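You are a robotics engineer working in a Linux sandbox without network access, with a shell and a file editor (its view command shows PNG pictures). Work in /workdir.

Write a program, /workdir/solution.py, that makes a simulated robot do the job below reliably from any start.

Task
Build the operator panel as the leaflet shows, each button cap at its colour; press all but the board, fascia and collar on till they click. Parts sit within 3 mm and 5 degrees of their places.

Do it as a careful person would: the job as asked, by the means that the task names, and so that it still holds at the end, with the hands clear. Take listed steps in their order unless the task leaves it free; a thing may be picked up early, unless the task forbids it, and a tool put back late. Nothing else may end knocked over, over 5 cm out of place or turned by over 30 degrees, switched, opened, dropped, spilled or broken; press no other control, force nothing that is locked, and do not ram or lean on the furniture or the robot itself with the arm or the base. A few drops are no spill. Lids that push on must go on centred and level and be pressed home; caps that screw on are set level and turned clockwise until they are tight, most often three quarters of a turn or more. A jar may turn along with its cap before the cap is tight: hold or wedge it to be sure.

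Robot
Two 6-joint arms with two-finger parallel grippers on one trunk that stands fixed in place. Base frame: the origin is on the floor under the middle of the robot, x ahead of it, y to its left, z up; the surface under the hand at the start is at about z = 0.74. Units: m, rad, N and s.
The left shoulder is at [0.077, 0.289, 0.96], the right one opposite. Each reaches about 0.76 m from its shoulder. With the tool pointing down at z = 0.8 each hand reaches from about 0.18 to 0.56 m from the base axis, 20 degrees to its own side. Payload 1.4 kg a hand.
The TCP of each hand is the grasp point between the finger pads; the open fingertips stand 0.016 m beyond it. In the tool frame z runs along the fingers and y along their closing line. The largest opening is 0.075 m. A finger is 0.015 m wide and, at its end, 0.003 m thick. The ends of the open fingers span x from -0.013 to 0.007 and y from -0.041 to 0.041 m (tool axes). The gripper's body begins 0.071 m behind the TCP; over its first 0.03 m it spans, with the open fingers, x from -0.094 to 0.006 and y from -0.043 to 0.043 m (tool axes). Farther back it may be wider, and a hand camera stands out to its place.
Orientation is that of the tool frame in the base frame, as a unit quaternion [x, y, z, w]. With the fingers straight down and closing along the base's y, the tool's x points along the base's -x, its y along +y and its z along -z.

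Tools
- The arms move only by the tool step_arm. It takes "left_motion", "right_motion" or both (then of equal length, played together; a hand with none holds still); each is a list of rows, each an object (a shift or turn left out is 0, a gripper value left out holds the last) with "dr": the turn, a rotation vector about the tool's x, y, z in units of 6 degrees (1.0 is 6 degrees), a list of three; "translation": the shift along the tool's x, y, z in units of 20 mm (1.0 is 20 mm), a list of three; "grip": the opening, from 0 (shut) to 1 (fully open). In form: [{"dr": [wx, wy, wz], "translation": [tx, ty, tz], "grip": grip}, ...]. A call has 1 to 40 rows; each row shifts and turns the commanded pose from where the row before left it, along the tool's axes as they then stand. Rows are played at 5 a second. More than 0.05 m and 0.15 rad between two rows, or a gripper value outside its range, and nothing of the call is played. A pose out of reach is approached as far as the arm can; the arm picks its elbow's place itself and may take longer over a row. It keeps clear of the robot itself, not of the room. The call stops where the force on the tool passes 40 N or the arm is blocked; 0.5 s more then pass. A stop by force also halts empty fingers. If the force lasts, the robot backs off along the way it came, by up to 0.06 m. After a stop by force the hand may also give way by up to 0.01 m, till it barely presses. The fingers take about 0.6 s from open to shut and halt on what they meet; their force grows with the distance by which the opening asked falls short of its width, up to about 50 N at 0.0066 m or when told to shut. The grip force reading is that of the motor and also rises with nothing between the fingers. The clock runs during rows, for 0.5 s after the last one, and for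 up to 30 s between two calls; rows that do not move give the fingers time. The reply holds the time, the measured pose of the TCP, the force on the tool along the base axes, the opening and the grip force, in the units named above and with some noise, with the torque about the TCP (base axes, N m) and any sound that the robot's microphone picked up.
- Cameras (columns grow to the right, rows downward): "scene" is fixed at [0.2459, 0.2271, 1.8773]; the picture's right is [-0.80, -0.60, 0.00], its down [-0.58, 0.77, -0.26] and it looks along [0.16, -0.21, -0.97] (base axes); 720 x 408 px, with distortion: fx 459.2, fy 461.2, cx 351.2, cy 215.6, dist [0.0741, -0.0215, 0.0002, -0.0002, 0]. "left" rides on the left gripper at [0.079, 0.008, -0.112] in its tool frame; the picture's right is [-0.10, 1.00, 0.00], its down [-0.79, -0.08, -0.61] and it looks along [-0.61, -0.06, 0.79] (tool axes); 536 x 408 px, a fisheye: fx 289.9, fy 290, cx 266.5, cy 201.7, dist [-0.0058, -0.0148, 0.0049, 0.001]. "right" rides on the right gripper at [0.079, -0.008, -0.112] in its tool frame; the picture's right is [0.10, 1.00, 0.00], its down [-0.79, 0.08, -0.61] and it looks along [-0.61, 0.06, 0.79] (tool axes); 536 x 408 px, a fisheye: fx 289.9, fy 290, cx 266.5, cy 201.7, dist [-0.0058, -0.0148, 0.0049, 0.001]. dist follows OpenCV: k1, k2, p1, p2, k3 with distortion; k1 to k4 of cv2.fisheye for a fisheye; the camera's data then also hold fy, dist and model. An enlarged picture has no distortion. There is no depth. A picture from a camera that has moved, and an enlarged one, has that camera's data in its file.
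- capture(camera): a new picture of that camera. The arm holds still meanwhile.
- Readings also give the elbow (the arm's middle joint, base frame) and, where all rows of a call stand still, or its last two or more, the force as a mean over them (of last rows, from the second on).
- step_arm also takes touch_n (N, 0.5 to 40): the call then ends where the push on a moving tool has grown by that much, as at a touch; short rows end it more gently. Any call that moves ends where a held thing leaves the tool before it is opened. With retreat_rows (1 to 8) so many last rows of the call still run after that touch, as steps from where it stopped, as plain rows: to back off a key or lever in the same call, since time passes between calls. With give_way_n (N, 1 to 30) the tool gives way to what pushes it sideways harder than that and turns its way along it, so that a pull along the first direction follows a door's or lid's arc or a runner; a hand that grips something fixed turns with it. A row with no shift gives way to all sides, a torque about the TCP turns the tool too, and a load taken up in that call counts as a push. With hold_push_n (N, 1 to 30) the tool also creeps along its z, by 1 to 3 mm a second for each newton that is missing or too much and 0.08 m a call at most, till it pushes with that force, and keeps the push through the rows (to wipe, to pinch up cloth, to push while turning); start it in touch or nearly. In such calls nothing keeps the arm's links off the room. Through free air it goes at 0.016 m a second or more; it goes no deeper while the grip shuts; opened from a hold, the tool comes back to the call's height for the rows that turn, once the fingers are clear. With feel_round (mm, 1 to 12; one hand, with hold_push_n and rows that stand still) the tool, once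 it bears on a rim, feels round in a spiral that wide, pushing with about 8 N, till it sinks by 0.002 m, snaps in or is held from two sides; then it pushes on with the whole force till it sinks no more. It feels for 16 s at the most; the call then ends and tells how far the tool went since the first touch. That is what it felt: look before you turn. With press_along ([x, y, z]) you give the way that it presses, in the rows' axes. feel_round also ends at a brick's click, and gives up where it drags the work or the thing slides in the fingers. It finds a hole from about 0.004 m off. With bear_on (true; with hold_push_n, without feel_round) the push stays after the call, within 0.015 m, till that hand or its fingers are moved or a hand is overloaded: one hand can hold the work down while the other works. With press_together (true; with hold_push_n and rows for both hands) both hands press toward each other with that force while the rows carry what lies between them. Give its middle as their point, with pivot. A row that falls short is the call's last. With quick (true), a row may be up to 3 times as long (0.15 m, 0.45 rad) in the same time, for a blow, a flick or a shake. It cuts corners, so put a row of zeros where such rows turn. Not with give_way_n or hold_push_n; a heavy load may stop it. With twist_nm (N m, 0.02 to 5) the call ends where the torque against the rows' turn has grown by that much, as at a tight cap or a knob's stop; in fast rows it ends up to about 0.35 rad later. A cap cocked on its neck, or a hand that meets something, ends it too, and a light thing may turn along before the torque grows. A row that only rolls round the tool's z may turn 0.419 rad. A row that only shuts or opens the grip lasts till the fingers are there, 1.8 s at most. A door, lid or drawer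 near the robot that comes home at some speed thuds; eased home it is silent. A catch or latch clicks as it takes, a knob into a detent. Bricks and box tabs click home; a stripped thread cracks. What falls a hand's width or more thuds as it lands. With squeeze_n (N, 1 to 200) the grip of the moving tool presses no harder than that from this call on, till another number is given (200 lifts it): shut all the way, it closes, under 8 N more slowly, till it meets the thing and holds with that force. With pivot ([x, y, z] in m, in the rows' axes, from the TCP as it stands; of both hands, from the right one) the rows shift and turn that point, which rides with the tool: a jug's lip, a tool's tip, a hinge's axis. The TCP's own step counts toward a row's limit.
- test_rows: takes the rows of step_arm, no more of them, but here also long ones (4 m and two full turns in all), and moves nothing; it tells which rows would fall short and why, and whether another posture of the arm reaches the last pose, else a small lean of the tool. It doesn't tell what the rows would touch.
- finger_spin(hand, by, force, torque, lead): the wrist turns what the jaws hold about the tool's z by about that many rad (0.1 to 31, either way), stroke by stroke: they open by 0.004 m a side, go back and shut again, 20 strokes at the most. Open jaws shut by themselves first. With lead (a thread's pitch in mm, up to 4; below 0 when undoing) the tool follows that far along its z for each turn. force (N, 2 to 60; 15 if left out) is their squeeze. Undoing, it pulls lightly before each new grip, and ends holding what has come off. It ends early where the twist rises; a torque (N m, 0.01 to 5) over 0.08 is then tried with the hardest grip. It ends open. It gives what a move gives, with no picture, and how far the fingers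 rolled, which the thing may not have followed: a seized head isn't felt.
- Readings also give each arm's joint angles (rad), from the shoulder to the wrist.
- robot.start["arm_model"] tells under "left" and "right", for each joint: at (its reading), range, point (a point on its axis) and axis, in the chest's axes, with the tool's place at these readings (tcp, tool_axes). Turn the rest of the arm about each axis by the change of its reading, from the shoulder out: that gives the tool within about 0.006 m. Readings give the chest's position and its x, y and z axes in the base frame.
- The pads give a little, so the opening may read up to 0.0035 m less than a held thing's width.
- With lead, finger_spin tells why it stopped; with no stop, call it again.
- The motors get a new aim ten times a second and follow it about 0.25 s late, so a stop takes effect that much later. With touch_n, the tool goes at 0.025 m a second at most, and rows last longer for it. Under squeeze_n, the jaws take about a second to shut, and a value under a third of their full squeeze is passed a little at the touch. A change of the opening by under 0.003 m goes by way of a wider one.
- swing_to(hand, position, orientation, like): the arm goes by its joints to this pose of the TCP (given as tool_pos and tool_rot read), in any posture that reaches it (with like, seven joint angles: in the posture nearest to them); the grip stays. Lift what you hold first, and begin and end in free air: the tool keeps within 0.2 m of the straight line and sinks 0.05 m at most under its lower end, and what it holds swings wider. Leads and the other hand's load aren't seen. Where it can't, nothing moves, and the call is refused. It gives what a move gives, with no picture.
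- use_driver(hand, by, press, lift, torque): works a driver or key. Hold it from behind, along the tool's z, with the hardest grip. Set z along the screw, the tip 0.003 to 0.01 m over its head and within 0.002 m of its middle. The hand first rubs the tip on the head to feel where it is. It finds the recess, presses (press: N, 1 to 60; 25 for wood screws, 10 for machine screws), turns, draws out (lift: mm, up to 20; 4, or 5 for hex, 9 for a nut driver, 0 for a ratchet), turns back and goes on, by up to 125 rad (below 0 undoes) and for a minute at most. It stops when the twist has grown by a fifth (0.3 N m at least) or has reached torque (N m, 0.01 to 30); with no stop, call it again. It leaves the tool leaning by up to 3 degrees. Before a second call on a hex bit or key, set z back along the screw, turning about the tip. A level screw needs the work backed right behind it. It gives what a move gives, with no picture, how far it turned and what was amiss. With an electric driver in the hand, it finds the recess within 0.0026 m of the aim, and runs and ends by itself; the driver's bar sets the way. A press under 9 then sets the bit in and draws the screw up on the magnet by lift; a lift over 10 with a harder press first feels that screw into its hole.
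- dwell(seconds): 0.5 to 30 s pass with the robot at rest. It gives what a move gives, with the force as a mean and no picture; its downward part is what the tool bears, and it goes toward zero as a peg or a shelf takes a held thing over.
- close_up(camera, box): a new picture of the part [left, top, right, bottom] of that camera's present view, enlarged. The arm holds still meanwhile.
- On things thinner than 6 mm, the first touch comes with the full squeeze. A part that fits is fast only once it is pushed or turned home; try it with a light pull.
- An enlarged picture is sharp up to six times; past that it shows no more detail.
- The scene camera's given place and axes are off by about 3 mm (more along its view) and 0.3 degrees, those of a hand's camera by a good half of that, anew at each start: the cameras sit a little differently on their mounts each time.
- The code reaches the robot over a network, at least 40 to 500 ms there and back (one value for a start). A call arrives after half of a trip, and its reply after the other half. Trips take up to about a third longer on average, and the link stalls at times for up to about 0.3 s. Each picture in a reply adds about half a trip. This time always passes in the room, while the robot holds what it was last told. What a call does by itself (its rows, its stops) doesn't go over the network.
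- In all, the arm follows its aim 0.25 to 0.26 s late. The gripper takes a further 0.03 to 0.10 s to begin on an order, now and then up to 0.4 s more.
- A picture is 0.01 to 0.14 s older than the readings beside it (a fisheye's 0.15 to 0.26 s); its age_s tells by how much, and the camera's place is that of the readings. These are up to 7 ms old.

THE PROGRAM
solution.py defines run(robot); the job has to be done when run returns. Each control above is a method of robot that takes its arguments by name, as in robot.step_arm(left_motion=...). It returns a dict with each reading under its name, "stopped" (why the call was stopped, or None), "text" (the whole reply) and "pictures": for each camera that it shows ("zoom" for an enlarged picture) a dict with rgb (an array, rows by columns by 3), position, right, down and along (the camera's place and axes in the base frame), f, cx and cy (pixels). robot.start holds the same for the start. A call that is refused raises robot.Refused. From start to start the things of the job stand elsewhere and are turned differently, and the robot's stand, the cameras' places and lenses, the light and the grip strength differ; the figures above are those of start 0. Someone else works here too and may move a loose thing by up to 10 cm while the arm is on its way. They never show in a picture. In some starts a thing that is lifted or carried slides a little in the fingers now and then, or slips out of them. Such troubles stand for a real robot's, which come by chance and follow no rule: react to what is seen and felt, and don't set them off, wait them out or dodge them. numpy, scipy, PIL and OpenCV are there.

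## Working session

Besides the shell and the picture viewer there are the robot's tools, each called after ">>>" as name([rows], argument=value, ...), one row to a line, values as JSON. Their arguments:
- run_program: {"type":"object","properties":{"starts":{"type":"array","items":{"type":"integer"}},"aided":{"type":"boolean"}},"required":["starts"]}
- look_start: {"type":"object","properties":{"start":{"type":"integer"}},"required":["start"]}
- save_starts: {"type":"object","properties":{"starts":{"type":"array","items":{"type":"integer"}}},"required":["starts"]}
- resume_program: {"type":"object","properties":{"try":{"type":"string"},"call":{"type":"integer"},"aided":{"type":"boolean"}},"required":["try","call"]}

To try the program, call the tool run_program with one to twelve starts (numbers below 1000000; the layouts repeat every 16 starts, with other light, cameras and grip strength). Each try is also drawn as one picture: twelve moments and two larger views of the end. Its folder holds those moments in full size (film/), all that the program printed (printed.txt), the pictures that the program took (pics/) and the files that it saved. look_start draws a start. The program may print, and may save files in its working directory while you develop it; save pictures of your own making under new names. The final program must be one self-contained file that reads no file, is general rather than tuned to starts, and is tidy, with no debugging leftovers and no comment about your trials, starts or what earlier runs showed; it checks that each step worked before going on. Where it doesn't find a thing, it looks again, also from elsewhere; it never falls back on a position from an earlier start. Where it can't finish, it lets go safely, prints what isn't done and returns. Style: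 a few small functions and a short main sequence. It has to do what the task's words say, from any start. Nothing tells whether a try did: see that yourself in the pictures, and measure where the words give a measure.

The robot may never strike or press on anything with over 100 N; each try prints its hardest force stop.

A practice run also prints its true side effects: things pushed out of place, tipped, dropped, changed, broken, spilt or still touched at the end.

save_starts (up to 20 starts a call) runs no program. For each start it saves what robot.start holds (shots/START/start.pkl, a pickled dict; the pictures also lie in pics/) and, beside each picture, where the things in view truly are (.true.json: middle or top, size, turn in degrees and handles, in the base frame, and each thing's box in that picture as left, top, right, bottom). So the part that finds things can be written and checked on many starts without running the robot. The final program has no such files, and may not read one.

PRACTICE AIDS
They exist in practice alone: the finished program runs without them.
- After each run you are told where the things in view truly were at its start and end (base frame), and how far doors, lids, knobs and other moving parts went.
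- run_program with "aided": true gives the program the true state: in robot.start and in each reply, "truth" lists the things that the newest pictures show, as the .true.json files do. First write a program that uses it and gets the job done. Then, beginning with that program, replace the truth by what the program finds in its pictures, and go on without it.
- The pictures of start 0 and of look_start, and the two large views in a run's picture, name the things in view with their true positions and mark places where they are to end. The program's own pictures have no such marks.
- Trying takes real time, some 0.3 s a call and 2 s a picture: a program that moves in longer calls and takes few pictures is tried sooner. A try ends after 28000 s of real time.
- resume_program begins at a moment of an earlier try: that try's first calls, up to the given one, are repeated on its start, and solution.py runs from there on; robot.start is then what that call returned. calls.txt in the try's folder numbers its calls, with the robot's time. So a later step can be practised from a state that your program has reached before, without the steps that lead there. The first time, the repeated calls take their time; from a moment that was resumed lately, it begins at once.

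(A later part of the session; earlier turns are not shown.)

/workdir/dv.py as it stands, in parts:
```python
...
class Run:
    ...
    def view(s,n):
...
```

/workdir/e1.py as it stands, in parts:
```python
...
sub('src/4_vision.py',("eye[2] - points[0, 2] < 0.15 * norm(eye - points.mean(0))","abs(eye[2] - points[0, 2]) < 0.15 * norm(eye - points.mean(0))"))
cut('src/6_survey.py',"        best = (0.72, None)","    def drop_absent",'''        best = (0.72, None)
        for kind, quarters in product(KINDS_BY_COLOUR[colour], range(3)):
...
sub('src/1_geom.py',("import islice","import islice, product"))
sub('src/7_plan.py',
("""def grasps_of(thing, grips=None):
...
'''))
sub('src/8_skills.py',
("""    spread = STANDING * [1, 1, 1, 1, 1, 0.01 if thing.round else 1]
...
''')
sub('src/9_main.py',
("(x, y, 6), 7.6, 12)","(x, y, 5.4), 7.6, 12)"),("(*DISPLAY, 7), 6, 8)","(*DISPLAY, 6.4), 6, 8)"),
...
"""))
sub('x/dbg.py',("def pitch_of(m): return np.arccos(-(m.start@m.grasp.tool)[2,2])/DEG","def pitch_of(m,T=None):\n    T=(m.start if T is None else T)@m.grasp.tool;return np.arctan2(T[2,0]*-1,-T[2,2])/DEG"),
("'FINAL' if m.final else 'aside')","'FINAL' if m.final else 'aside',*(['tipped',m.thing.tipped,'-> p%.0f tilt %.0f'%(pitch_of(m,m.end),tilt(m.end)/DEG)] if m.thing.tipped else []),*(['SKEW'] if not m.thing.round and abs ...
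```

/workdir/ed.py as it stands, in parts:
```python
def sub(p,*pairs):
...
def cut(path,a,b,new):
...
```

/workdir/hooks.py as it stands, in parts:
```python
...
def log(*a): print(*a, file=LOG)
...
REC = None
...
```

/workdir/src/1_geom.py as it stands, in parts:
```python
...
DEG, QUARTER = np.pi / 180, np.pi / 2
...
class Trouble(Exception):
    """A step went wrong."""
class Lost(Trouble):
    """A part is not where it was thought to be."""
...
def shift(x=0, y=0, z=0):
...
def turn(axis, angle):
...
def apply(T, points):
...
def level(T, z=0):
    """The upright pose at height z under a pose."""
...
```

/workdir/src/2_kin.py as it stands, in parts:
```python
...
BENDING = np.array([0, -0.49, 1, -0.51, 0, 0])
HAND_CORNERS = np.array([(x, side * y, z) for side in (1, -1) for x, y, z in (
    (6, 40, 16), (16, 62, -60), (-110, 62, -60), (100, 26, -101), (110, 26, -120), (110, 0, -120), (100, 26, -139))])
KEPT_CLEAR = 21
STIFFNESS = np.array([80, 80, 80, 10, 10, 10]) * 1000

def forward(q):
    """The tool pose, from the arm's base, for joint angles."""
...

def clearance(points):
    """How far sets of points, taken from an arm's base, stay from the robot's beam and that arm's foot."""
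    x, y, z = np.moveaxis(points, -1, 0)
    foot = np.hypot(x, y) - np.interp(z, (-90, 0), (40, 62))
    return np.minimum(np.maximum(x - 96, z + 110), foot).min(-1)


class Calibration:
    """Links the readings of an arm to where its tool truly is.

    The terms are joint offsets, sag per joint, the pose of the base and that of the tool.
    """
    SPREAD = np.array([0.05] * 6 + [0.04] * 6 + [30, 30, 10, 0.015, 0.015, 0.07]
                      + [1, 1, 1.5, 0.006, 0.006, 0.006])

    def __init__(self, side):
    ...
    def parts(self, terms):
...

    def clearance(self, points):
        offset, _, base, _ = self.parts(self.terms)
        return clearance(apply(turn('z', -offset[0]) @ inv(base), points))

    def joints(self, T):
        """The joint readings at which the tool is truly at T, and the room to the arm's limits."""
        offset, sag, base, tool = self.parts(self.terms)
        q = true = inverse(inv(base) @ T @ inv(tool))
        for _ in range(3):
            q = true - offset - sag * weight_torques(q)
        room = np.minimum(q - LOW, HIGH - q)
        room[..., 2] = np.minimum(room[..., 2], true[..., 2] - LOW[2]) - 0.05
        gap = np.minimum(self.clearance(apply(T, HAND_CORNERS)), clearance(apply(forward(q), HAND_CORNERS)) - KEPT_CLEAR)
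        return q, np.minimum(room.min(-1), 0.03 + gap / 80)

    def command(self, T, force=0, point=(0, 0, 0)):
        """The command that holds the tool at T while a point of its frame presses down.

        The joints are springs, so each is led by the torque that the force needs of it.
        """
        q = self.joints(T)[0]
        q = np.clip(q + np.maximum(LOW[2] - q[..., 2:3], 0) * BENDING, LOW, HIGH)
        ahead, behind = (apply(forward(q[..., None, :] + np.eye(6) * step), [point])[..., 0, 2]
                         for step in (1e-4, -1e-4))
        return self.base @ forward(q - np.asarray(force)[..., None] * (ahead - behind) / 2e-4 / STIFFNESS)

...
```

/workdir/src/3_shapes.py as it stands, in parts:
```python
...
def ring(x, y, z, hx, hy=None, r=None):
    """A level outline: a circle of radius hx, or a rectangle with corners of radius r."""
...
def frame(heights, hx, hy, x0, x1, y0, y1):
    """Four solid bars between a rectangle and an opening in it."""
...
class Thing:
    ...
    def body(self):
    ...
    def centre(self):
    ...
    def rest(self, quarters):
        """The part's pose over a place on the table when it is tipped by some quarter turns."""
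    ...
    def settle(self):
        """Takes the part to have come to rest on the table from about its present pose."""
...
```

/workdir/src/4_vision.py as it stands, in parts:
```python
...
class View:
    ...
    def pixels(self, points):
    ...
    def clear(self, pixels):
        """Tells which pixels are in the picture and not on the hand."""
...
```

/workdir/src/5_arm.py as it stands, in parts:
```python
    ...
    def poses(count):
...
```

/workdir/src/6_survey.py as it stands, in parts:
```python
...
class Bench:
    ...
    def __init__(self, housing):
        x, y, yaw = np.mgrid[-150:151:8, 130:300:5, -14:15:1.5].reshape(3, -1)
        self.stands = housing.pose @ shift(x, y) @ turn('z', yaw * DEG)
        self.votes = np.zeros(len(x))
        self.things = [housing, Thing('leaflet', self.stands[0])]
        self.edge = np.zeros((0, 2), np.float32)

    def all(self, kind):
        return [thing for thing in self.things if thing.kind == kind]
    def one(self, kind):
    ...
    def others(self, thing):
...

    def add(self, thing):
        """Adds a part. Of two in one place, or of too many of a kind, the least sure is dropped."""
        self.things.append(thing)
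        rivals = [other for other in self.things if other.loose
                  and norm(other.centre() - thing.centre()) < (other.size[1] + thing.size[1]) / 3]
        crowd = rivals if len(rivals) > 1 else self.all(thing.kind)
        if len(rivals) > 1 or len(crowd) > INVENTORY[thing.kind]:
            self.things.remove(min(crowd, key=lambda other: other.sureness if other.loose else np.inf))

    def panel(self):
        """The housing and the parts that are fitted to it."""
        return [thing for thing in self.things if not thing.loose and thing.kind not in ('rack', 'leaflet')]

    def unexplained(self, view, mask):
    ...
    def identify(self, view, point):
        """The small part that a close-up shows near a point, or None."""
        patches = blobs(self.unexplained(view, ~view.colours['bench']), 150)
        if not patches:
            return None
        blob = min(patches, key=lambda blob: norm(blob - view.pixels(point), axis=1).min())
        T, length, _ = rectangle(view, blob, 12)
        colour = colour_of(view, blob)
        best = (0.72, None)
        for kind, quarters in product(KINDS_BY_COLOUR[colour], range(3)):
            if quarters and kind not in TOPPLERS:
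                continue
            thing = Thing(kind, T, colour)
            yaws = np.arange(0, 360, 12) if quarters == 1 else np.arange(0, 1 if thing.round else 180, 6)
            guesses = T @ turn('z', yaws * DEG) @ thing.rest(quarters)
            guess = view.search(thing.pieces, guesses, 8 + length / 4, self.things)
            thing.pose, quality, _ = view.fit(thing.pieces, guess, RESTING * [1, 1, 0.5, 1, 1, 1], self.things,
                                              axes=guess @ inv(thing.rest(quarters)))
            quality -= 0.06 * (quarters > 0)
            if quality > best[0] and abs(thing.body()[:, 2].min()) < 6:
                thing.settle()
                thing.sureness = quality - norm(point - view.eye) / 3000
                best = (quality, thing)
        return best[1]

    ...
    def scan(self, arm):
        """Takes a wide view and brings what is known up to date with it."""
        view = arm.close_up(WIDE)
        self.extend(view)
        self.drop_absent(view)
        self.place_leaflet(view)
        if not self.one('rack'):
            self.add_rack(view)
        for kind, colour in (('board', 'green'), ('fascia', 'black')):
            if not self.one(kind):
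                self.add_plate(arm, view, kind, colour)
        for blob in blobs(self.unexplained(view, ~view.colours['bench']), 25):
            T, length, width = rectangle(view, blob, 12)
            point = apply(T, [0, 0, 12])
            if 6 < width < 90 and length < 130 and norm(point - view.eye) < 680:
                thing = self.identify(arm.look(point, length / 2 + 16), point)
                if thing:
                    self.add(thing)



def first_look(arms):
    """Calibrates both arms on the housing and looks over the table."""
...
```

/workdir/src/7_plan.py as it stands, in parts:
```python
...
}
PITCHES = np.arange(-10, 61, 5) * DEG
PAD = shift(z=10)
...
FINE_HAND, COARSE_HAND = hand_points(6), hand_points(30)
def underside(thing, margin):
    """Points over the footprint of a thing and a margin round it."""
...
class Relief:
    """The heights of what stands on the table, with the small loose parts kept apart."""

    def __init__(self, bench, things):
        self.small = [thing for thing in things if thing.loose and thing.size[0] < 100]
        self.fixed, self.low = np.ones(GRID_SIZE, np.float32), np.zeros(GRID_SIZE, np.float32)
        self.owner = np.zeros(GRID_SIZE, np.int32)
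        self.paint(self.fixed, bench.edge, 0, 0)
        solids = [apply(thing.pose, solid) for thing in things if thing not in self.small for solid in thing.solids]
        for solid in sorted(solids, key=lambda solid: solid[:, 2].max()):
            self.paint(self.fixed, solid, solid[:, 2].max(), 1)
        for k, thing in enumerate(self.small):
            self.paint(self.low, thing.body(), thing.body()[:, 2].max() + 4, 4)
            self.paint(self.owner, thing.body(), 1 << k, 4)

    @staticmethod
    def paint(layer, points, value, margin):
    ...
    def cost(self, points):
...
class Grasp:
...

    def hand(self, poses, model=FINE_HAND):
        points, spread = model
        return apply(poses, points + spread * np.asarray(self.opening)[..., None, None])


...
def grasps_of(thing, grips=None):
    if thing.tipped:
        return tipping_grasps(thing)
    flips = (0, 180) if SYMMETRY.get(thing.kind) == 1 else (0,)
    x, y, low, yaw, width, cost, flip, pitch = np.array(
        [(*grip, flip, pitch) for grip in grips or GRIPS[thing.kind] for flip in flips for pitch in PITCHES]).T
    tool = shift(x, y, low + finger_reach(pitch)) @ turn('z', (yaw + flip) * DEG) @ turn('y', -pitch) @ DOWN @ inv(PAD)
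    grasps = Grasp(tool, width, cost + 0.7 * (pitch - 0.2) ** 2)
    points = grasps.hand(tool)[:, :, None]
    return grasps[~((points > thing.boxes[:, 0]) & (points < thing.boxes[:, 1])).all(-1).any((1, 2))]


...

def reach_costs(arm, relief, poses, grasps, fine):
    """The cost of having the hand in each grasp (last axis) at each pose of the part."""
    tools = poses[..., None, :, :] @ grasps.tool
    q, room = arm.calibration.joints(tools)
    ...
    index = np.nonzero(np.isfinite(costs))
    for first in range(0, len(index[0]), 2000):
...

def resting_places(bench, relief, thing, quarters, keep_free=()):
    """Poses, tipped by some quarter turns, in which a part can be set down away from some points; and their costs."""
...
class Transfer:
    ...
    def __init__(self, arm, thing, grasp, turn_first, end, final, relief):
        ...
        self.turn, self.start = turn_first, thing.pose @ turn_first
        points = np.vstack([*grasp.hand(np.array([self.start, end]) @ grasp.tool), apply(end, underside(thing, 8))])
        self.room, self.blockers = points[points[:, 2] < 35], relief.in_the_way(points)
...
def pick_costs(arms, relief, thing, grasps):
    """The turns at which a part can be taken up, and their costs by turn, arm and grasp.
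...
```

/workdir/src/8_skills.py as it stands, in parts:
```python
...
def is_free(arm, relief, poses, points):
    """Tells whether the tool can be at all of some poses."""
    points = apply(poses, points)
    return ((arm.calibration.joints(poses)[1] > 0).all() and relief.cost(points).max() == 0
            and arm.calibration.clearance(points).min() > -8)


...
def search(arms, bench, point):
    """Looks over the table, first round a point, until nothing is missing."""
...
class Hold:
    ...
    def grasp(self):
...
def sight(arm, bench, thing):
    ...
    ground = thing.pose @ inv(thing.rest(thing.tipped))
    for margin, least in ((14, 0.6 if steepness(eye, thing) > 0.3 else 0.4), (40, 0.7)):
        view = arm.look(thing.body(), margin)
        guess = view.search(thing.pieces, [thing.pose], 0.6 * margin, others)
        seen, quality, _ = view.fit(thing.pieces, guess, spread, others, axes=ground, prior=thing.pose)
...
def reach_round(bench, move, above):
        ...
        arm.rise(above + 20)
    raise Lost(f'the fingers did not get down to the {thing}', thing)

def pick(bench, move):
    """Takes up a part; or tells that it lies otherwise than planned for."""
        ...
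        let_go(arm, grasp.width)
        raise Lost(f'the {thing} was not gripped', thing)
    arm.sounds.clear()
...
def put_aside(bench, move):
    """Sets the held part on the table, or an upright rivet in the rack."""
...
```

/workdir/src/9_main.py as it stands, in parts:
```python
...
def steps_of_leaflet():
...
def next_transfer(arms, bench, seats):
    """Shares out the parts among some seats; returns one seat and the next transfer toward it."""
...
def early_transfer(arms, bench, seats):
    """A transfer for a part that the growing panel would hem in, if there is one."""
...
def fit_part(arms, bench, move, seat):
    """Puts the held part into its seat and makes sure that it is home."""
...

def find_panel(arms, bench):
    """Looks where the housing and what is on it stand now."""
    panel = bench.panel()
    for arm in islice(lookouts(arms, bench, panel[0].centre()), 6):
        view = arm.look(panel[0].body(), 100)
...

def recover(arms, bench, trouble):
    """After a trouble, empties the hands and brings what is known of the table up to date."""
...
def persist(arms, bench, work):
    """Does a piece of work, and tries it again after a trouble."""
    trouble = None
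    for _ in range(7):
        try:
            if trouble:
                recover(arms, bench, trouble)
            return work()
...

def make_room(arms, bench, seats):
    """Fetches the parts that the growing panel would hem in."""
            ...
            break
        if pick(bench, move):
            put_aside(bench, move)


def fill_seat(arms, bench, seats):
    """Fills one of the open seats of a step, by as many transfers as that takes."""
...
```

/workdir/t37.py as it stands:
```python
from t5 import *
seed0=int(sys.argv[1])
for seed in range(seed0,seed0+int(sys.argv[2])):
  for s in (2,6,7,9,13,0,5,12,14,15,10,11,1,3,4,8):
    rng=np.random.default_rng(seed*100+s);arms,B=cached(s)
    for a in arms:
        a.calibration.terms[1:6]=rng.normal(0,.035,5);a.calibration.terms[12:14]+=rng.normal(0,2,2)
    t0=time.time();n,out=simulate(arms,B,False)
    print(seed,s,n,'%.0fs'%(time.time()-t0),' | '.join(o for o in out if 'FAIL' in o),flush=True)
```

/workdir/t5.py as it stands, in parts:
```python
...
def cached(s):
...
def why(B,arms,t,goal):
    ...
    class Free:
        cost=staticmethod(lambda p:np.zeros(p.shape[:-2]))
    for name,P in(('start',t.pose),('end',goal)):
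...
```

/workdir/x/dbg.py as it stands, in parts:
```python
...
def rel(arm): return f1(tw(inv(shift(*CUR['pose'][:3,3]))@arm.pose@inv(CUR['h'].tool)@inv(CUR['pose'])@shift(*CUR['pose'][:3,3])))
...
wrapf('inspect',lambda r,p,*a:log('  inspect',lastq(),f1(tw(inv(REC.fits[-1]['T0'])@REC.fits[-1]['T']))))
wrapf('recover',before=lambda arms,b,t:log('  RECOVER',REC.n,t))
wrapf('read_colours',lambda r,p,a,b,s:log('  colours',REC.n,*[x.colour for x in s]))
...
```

```bash
cd /workdir && python - <<'E'
import ed
ed.cut('src/2_kin.py','HAND_CORNERS =','STIFFNESS','')
ed.cut('src/2_kin.py','def clearance(points)','class Calibration','')
ed.cut('src/2_kin.py','    def clearance(self','    def joints(','')
ed.cut('src/2_kin.py','        gap = np.minimum','    def command','''        return q, room.min(-1)

    def clearance(self, T, points):
        """How far points of the tool's frame stay from the robot's beam and the foot of the arm.

        The robot judges that by its readings, so these count as well as the true pose.
        """
        offset, _, base, _ = self.parts(self.terms)
        gaps = []
        for pose, margin in ((turn('z', -offset[0]) @ inv(base) @ T, -3), (forward(self.joints(T)[0]), 4)):
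            x, y, z = np.moveaxis(apply(pose, points), -1, 0)
            beam = np.max([x - 96, z + 110, y * np.sign(self.base[1, 3]) - 127], 0)
            foot = np.hypot(x, y) - np.interp(z, (-90, 0), (40, 62))
            gaps.append(np.minimum(beam, foot).min(-1) - margin)
        return np.minimum(*gaps)

''')
ed.sub('src/6_survey.py',
('''        self.edge = np.zeros((0, 2), np.float32)
''','''        self.edge = np.zeros((0, 2), np.float32)
        self.failures = []
'''),
("""            if quality > best[0] and abs(thing.body()[:, 2].min()) < 6:
""","""            whole = view.clear(view.pixels(thing.body())).mean() > 0.8
            if quality > best[0] and whole and abs(thing.body()[:, 2].min()) < 6:
"""),
('''                    self.add(thing)



def''','''                    self.add(thing)


def'''))
ed.cut('src/6_survey.py','    def add(self, thing)','    def panel','''    def add(self, thing):
        """Adds a part. Of two in one place, the less sure is dropped."""
        self.things.append(thing)
        rivals = [other for other in self.things if other.loose
                  and norm(other.centre() - thing.centre()) < (other.size[1] + thing.size[1]) / 3]
        if len(rivals) > 1:
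            self.things.remove(min(rivals, key=lambda other: other.sureness))

    def forget_table(self):
        """Forgets the loose parts that stand on the bare table."""
        self.things = [thing for thing in self.things if not thing.loose or thing.body()[:, 2].min() > 2]

''')
ed.sub('src/7_plan.py',
('PITCHES = np.arange(-10, 61, 5)','PITCHES = np.arange(-20, 61, 5)'),
('cost + 0.7 * (pitch - 0.2) ** 2)','cost + 0.7 * (pitch - 0.2) ** 2 + 2 * np.maximum(-pitch, 0))'),
('''    """The heights of what stands on the table, with the small loose parts kept apart."""

    def __init__(self, bench, things):
''','''    """The heights of what stands on the table, with the small loose parts kept apart.

    It also knows the tool poses at which something went wrong before.
    """

    def __init__(self, bench, things):
        self.failures = bench.failures
'''),
('''    def hand(self, poses, model=FINE_HAND):
        points, spread = model
        return apply(poses, points + spread * np.asarray(self.opening)[..., None, None])
''','''    def hand(self, model=FINE_HAND):
        """Points on the hand as it comes to each grasp, in the tool's frame."""
        points, spread = model
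        return points + spread * np.asarray(self.opening)[..., None, None]
'''),
('grasps.hand(tool)[:, :, None]','apply(tool, grasps.hand())[:, :, None]'),
('*grasp.hand(np.array([self.start, end]) @ grasp.tool), apply(end, underside(thing, 8))])','*apply(np.array([self.start, end]) @ grasp.tool, grasp.hand()),\n                            apply(end, underside(thing, 8))])'))
ed.cut('src/7_plan.py','def reach_costs','def resting_places','''def hand_costs(arm, relief, tools, hands, fine):
    """The cost of the room that the hand needs at some poses; a fine check includes the way up from there."""
    points = apply(tools, hands)
    costs = relief.cost(points)
    near = tools[:, 0, 3] < 360
    for lift in (0, 45) if fine else (0,):
        costs[near] += np.where(arm.calibration.clearance(shift(z=lift) @ tools[near], hands[near]) > 0, 0, np.inf)
    if fine:
        costs += np.where(arm.calibration.joints(shift(z=45) @ tools)[1] > 0, 0, np.inf)
        for way in ((3, 0, 0), (-3, 0, 0), (0, 3, 0), (0, -3, 0)):
            costs += 0.25 * (relief.cost(points + way) > 0)
    return costs


def reach_costs(arm, relief, poses, grasps, fine):
    """The cost of having the hand in each grasp (last axis) at each pose of the part."""
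    tools = poses[..., None, :, :] @ grasps.tool
    q, room = arm.calibration.joints(tools)
    costs = np.where(room > 0.03, 2 * np.maximum(0.35 - room, 0) + 0.15 * (q[..., 4:] ** 2).sum(-1), np.inf)
    for failure in relief.failures:
        costs += np.exp(-(((tools - failure) / (0.3, 0.3, 0.3, 25)) ** 2).sum((-1, -2)))
    index = np.nonzero(np.isfinite(costs))
    for first in range(0, len(index[0]), 2000):
        part = tuple(axis[first:first + 2000] for axis in index)
        hands = grasps[part[-1]].hand(FINE_HAND if fine else COARSE_HAND)
        costs[part] += hand_costs(arm, relief, tools[part], hands, fine)
    return costs


''')
ed.sub('src/8_skills.py',
('''    points = apply(poses, points)
    return ((arm.calibration.joints(poses)[1] > 0).all() and relief.cost(points).max() == 0
            and arm.calibration.clearance(points).min() > -8)
''','''    return ((arm.calibration.joints(poses)[1] > 0).all() and relief.cost(apply(poses, points)).max() == 0
            and arm.calibration.clearance(poses, points).min() > -5)
'''),
('''    for margin, least in (''','''    way = (thing.centre() - eye) / norm(thing.centre() - eye)
    guesses = shift(*np.outer(way, (0, -4, 4, -8, 8))) @ thing.pose
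    for margin, least in ('''),
('view.search(thing.pieces, [thing.pose], 0.6 * margin, others)','view.search(thing.pieces, guesses, 0.6 * margin, others)'),
("raise Lost(f'the fingers did not get down","raise Trouble(f'the fingers did not get down"),
("down to the {thing}', thing)","down to the {thing}')"),
("raise Lost(f'the {thing} was not gripped', thing)","raise Trouble(f'the {thing} was not gripped')"))
ed.sub('src/9_main.py',
('def recover(arms, bench, trouble):','def recover(arms, bench, trouble, afresh):'),
('''        find_panel(arms, bench)
    search''','''        find_panel(arms, bench)
    if afresh:
        bench.forget_table()
    search'''),
('''    """Does a piece of work, and tries it again after a trouble."""''','''    """Does a piece of work, and tries it again after a trouble, now and then with a fresh look at everything."""'''),
('''    for _ in range(7):
        try:
            if trouble:
                recover(arms, bench, trouble)''','''    for attempt in range(7):
        try:
            if trouble:
                recover(arms, bench, trouble, attempt in (3, 5))'''),
('''def make_room(arms, bench, seats):''','''def carry_out(arms, bench, move, seat=None):
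    """Does a transfer; tells whether that filled the seat. After a trouble, other grasps are preferred."""
    pose = move.start
    try:
        if not pick(bench, move):
            return False
        pose = move.end
        if move.final:
            fit_part(arms, bench, move, seat)
        else:
            put_aside(bench, move)
    except Trouble:
        bench.failures.append(pose @ move.grasp.tool)
        raise
    return move.final


def make_room(arms, bench, seats):'''),
('''        if pick(bench, move):
            put_aside(bench, move)


def fill''','''        carry_out(arms, bench, move)


def fill'''),
('''        if pick(bench, move):
            if move.final:
                return fit_part(arms, bench, move, seat)
            put_aside(bench, move)
''','''        if carry_out(arms, bench, move, seat):
            return
'''))
ed.sub('x/dbg.py',("before=lambda arms,b,t:log('  RECOVER',REC.n,t)","before=lambda arms,b,t,a:log('  RECOVER',REC.n,t,'AFRESH'*a)"))
ed.sub('t5.py',("        cost=staticmethod","        failures=[];cost=staticmethod"))
ed.sub('t37.py',("a.calibration.terms[1:6]=rng.normal(0,.035,5)","a.calibration.terms[1:6]=rng.normal([0,.011,.011,0,0],[.013,.013,.06,.03,.045])"))
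E
grep -n "\.hand(\|HAND_CORNERS\|clearance" src/* x/dbg.py; time bash plans.sh
```

```text
src/2_kin.py:76:    def clearance(self, T, points):
src/7_plan.py:141:    points = apply(tool, grasps.hand())[:, :, None]
src/7_plan.py:157:        costs[near] += np.where(arm.calibration.clearance(shift(z=lift) @ tools[near], hands[near]) > 0, 0, np.inf)
src/7_plan.py:175:        hands = grasps[part[-1]].hand(FINE_HAND if fine else COARSE_HAND)
src/7_plan.py:209:        points = np.vstack([*apply(np.array([self.start, end]) @ grasp.tool, grasp.hand()),
src/8_skills.py:19:            and arm.calibration.clearance(poses, points).min() > -5)
0 21 15s early relay l(440,204,-0) p40 w18 | board:l! p10 w34 | screen:r! p40 w32 | fascia:r! p50 w70 | window:l! p25 w48
1 20 22s board:l! p10 w34 | screen:l! p5 w32 | fascia:l! p45 w70 | window:l! p5 w48
2 26 19s early relay l(488,204,-0) p50 w18 | early rivet l(422,95,-28) p50 w14 | board:l! p25 w34 | screen:l! p50 w32 | fascia:[knob] [rivet] r(584,-228,-20) p35 w70 l(656,372,-20) p45 w35 l! p20 w70 | window:l! p50 w48
3 21 15s board:l! p5 w34 | screen:l! p5 w32 | fascia:r(560,-180,-0) p10 w35 l! p40 w35 | window:l! p0 w48
4 20 17s board:l! p10 w34 | screen:l! p5 w32 | fascia:r! p35 w35 | window:l! p0 w48
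5 23 17s board:l! p15 w47 | screen:l! p30 w32 | fascia:[cap] [rivet] r(488,-180,-20) p25 w35 l! p45 w35 | window:l! p30 w48
6 24 19s early rivet l(434,47,-31) p55 w14 | board:l(632,300,-120) p15 w15 l! p15 w34 | screen:l(656,156,-20) p25 w32 l! p50 w32 | fascia:r(656,-300,-60) p40 w70 r! p50 w70 | window:l! p50 w48
7 26 25s early knob l(440,-156,-45) p40 w22 | early screen l(488,276,-60) p35 w72 | board:l! p40 w15 | screen:l! p25 w32 | fascia:r(656,-252,-20) p35 w70 [rivet] [window] r(392,300,80) p45 w35 l! p45 w35 | window:l! p25 w48
8 20 19s board:l! p10 w34 | screen:l! p5 w32 | fascia:r! p35 w35 | window:l! p5 w48
9 26 22s board:l! p20 w34 | screen:l! p15 w72 | fascia:[rivet] [rivet] [window] [rivet] r(632,-348,-40) p25 w70 r(392,324,80) p50 w35 l! p40 w35 | window:l! p20 w48
10 21 16s board:l! p25 w34 | screen:l! p5 w32 | fascia:r(560,-180,-40) p25 w70 l! p45 w35 | window:l! p5 w48
11 20 14s board:l! p10 w34 | screen:r! p30 w32 | fascia:r! p40 w70 | window:l! p35 w48
12 20 14s board:l! p10 w34 | screen:l! p10 w32 | fascia:l! p50 w70 | window:l! p5 w48
13 25 16s board:l! p40 w34 | screen:l! p30 w72 | fascia:[cap] [knob] r(632,-132,-0) p45 w35 l(632,420,-20) p50 w35 l! p25 w70 | window:l! p25 w48 t15 | cap:r(488,12,30) p20 w18
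14 20 17s board:l! p10 w34 | screen:l! p5 w32 | fascia:l! p50 w70 | window:l! p0 w48
15 22 17s board:l! p15 w34 | screen:l! p10 w32 | fascia:[cap] r(560,-180,-20) p15 w35 l! p40 w35 | window:l! p10 w48
real	2m29.801s
user	4m34.471s
sys	0m8.845s
```

```bash
cd /workdir && cat > t47.py <<'E'
from t5 import *
from copy import deepcopy
for s in map(int,sys.argv[1:]):
    rng=np.random.default_rng(s);arms,B=cached(s);S=steps_of_leaflet();N=0;bad=[]
    for se,c in zip(S[6],'green blue white orange yellow green'.split()): se.colour=c
    while m:=early_transfer(arms,B,sum(S,[])): m.thing.pose=m.end
    for seats in S:
        while seats:
            seat,m=next_transfer(arms,B,seats);t=m.thing
            if m.final and t.size[0]<100:
                home=t.pose;rel=Relief(B,B.others(t))
                for k in range(6):
                    a=rng.uniform(0,6.3);t.pose=shift(*rng.uniform(50,100)*np.array([np.cos(a),np.sin(a)]))@level(home)@turn('z',rng.normal(0,.3))
                    if rel.cost(apply(t.pose,underside(t,8)))>0 or t.pose[0,3]<185: continue
                    N+=1;c=pick_costs(arms,rel,t,grasps_of(t))[1].min()
                    if c==np.inf:
                        r=min(norm((t.pose-a.base)[:2,3]) for a in arms);h=apply(inv(B.one('housing').pose),t.pose[:3,3])
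                        bad.append('%s(%.0f,%.0f) r%.0f h(%.0f,%.0f)'%(t.kind,*t.pose[:2,3],r,*h[:2]))
                t.pose=home
            m.thing.pose=m.end
            if m.final: m.thing.pose=seat.pose(B);m.thing.loose=False;seats.remove(seat)
    print(s,len(bad),'of',N,*bad,flush=True)
E
export OMP_NUM_THREADS=1; (python t47.py 0 1 2 3 4 5 6 7 > v/p0.txt 2>&1 &  python t47.py 8 9 10 11 12 13 14 15 > v/p1.txt 2>&1; wait); cat v/p0.txt v/p1.txt
```

```text
0 0 of 58
1 0 of 59
2 0 of 60
3 0 of 63
4 1 of 61 relay(634,387) r606 h(-278,227)
5 1 of 63 relay(678,76) r674 h(-27,169)
6 0 of 58
7 0 of 70
8 0 of 67
9 0 of 60
10 0 of 66
11 0 of 68
12 0 of 59
13 0 of 57
14 0 of 58
15 0 of 61
```

```bash
cd /workdir && cat > t48.py <<'E'
from t5 import *
for s in map(int,sys.argv[1:]):
    rng=np.random.default_rng(s);arms,B=cached(s);S=steps_of_leaflet();res=[]
    while m:=early_transfer(arms,B,sum(S,[])): m.thing.pose=m.end
    for seats in S[:5]:
        while seats:
            seat,m=next_transfer(arms,B,seats);t=m.thing
            if m.final and t.kind=='rivet':
                saved=[x.pose for x in B.things];home=t.pose;rel=Relief(B,B.others(t));done=0
                for k in range(20):
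                    a=rng.uniform(0,6.3);q=1+(done==2);t.pose=shift(*rng.uniform(50,100)*np.array([np.cos(a),np.sin(a)]))@level(home)@turn('z',rng.uniform(0,6.3))@t.rest(q)
                    if rel.cost(apply(level(t.pose),ring(0,0,.5,16)))>0 or t.pose[0,3]<185: continue
                    c=t.centre();n=0
                    try:
                        while t.tipped:
                            n+=1
                            if n>7: raise Trouble('loop')
                            _,mm=next_transfer(arms,B,seats);mm.thing.pose=mm.end
                            if mm.thing.tipped: mm.thing.settle()
                        res.append(str(n))
                    except Trouble as e:
                        h=apply(inv(B.one('housing').pose),c);res.append('FAIL[q%d n%d (%.0f,%.0f) r%.0f h(%.0f,%.0f) yaw%.0f]'%(q,n,*c[:2],min(norm(c[:2]-a.base[:2,3]) for a in arms),*h[:2],np.arctan2(t.pose[1,2],t.pose[0,2])/DEG))
                    for x,p in zip(B.things,saved): x.pose=p
                    done+=1
                    if done==3: break
                t.pose=home
            m.thing.pose=m.end
            if m.final: m.thing.pose=seat.pose(B);m.thing.loose=False;seats.remove(seat)
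    print(s,*res,flush=True)
E
export OMP_NUM_THREADS=1; time (python t48.py 0 1 2 3 4 5 6 7 > v/p0.txt 2>&1 &  python t48.py 8 9 10 11 12 13 14 15 > v/p1.txt 2>&1; wait); cat v/p0.txt v/p1.txt
```

```text
Still running in the background as job /tmp/bash_jobs.1000/c53db5f1eb28 (pid 8304).
```

```bash
cd /workdir && cat v/p0.txt v/p1.txt
```

```text
0 2 2 3 2 FAIL[q1 n1 (741,-120) r686 h(170,219) yaw32] 2 1 2 FAIL[q1 n1 (725,-127) r669 h(178,203) yaw94] 1 2
1 3 FAIL[q1 n1 (317,95) r323 h(40,-90) yaw-58] 4 2 2 3 2 2 3 2 3 2
2 FAIL[q1 n1 (448,12) r454 h(18,-128) yaw147] 2 2 2 2 2 FAIL[q1 n1 (612,245) r543 h(-209,45) yaw-100] 2 2 2 FAIL[q1 n1 (487,100) r449 h(-68,-86) yaw-24] 2
3 2 2 3 2 2 3 2 1 3 2 FAIL[q1 n1 (671,88) r628 h(-40,197) yaw-19] 3
4 2 2 2 2 2 3 FAIL[q1 n1 (301,191) r307 h(-68,-99) yaw83] 2 3 2 2 3
5 2 1 3 2 1 2 1 2 3 1 2 3
6 2 2 2 2 2 2 2 2 2 1 1 2
7 1 2 3 2 3 2 1 2 3 2 2 3
8 2 2 3 2 1 3 2 2 3 2 FAIL[q1 n1 (242,274) r110 h(-206,-210) yaw52] 3
9 1 2 3 2 1 3 2 2 3 2 2 3
10 2 2 3 1 2 3 FAIL[q1 n1 (626,134) r594 h(10,168) yaw127] FAIL[q1 n1 (632,130) r600 h(15,174) yaw-48] FAIL[q2 n1 (554,41) r556 h(101,93) yaw-102] 2 FAIL[q1 n1 (611,-86) r595 h(230,146) yaw-47] 3
11 2 2 2 1 1 2 2 1 3 2 2 2
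12 3 2 4 3 3 3 FAIL[q1 n1 (398,192) r316 h(-60,-86) yaw32] 3 3 FAIL[q1 n1 (344,230) r255 h(-99,-139) yaw-78] 3 3
13 1 2 2 2 2 3 1 1 2 2 2 2
14 2 2 2 3 2 2 3 2 FAIL[q1 n1 (574,154) r506 h(29,98) yaw-130] 2
15 2 1 2 2 2 3 2 3 3 2 2 2
```

```bash
cd /workdir && wc -l src/*.py && cat build.py && cat ov.sh
```

```text
   93 src/1_geom.py
  114 src/2_kin.py
  143 src/3_shapes.py
  241 src/4_vision.py
  165 src/5_arm.py
  265 src/6_survey.py
  301 src/7_plan.py
  340 src/8_skills.py
  237 src/9_main.py
 1899 total
import sys,glob
src=''.join(open(f).read() for f in sorted(glob.glob('/workdir/src/[0-9]*.py')))
if len(sys.argv)>1:
    src+=open('/workdir/hooks.py').read()+open('/workdir/x/dbg.py').read()
    src+=open(sys.argv[1]).read().replace("exec(open('/workdir/x/dbg.py').read())",'') if sys.argv[1].endswith('.py') else 'def experiment(R): go_on(R,%r,%s)\n'%(sys.argv[1],','.join(sys.argv[2:]))
open('/workdir/solution.py','w').write(src.rstrip()+'\n');compile(src,'s','exec');print(src.count('\n'),'lines')
# ov.sh RUNPREFIX : one compact line per start
for d in runs/$1*; do echo "--- $d"; python lg.py ${d#runs/} | sed 's/=====//; s/\[[^]]*\] -> \[[^]]*\]//; s/ FINAL//; s/CAUGHT [0-9]*/C/; s/  */ /g; s/^ //' | cut -c1-110 | paste -sd'|' | sed 's/|C/ C/g'; done
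```

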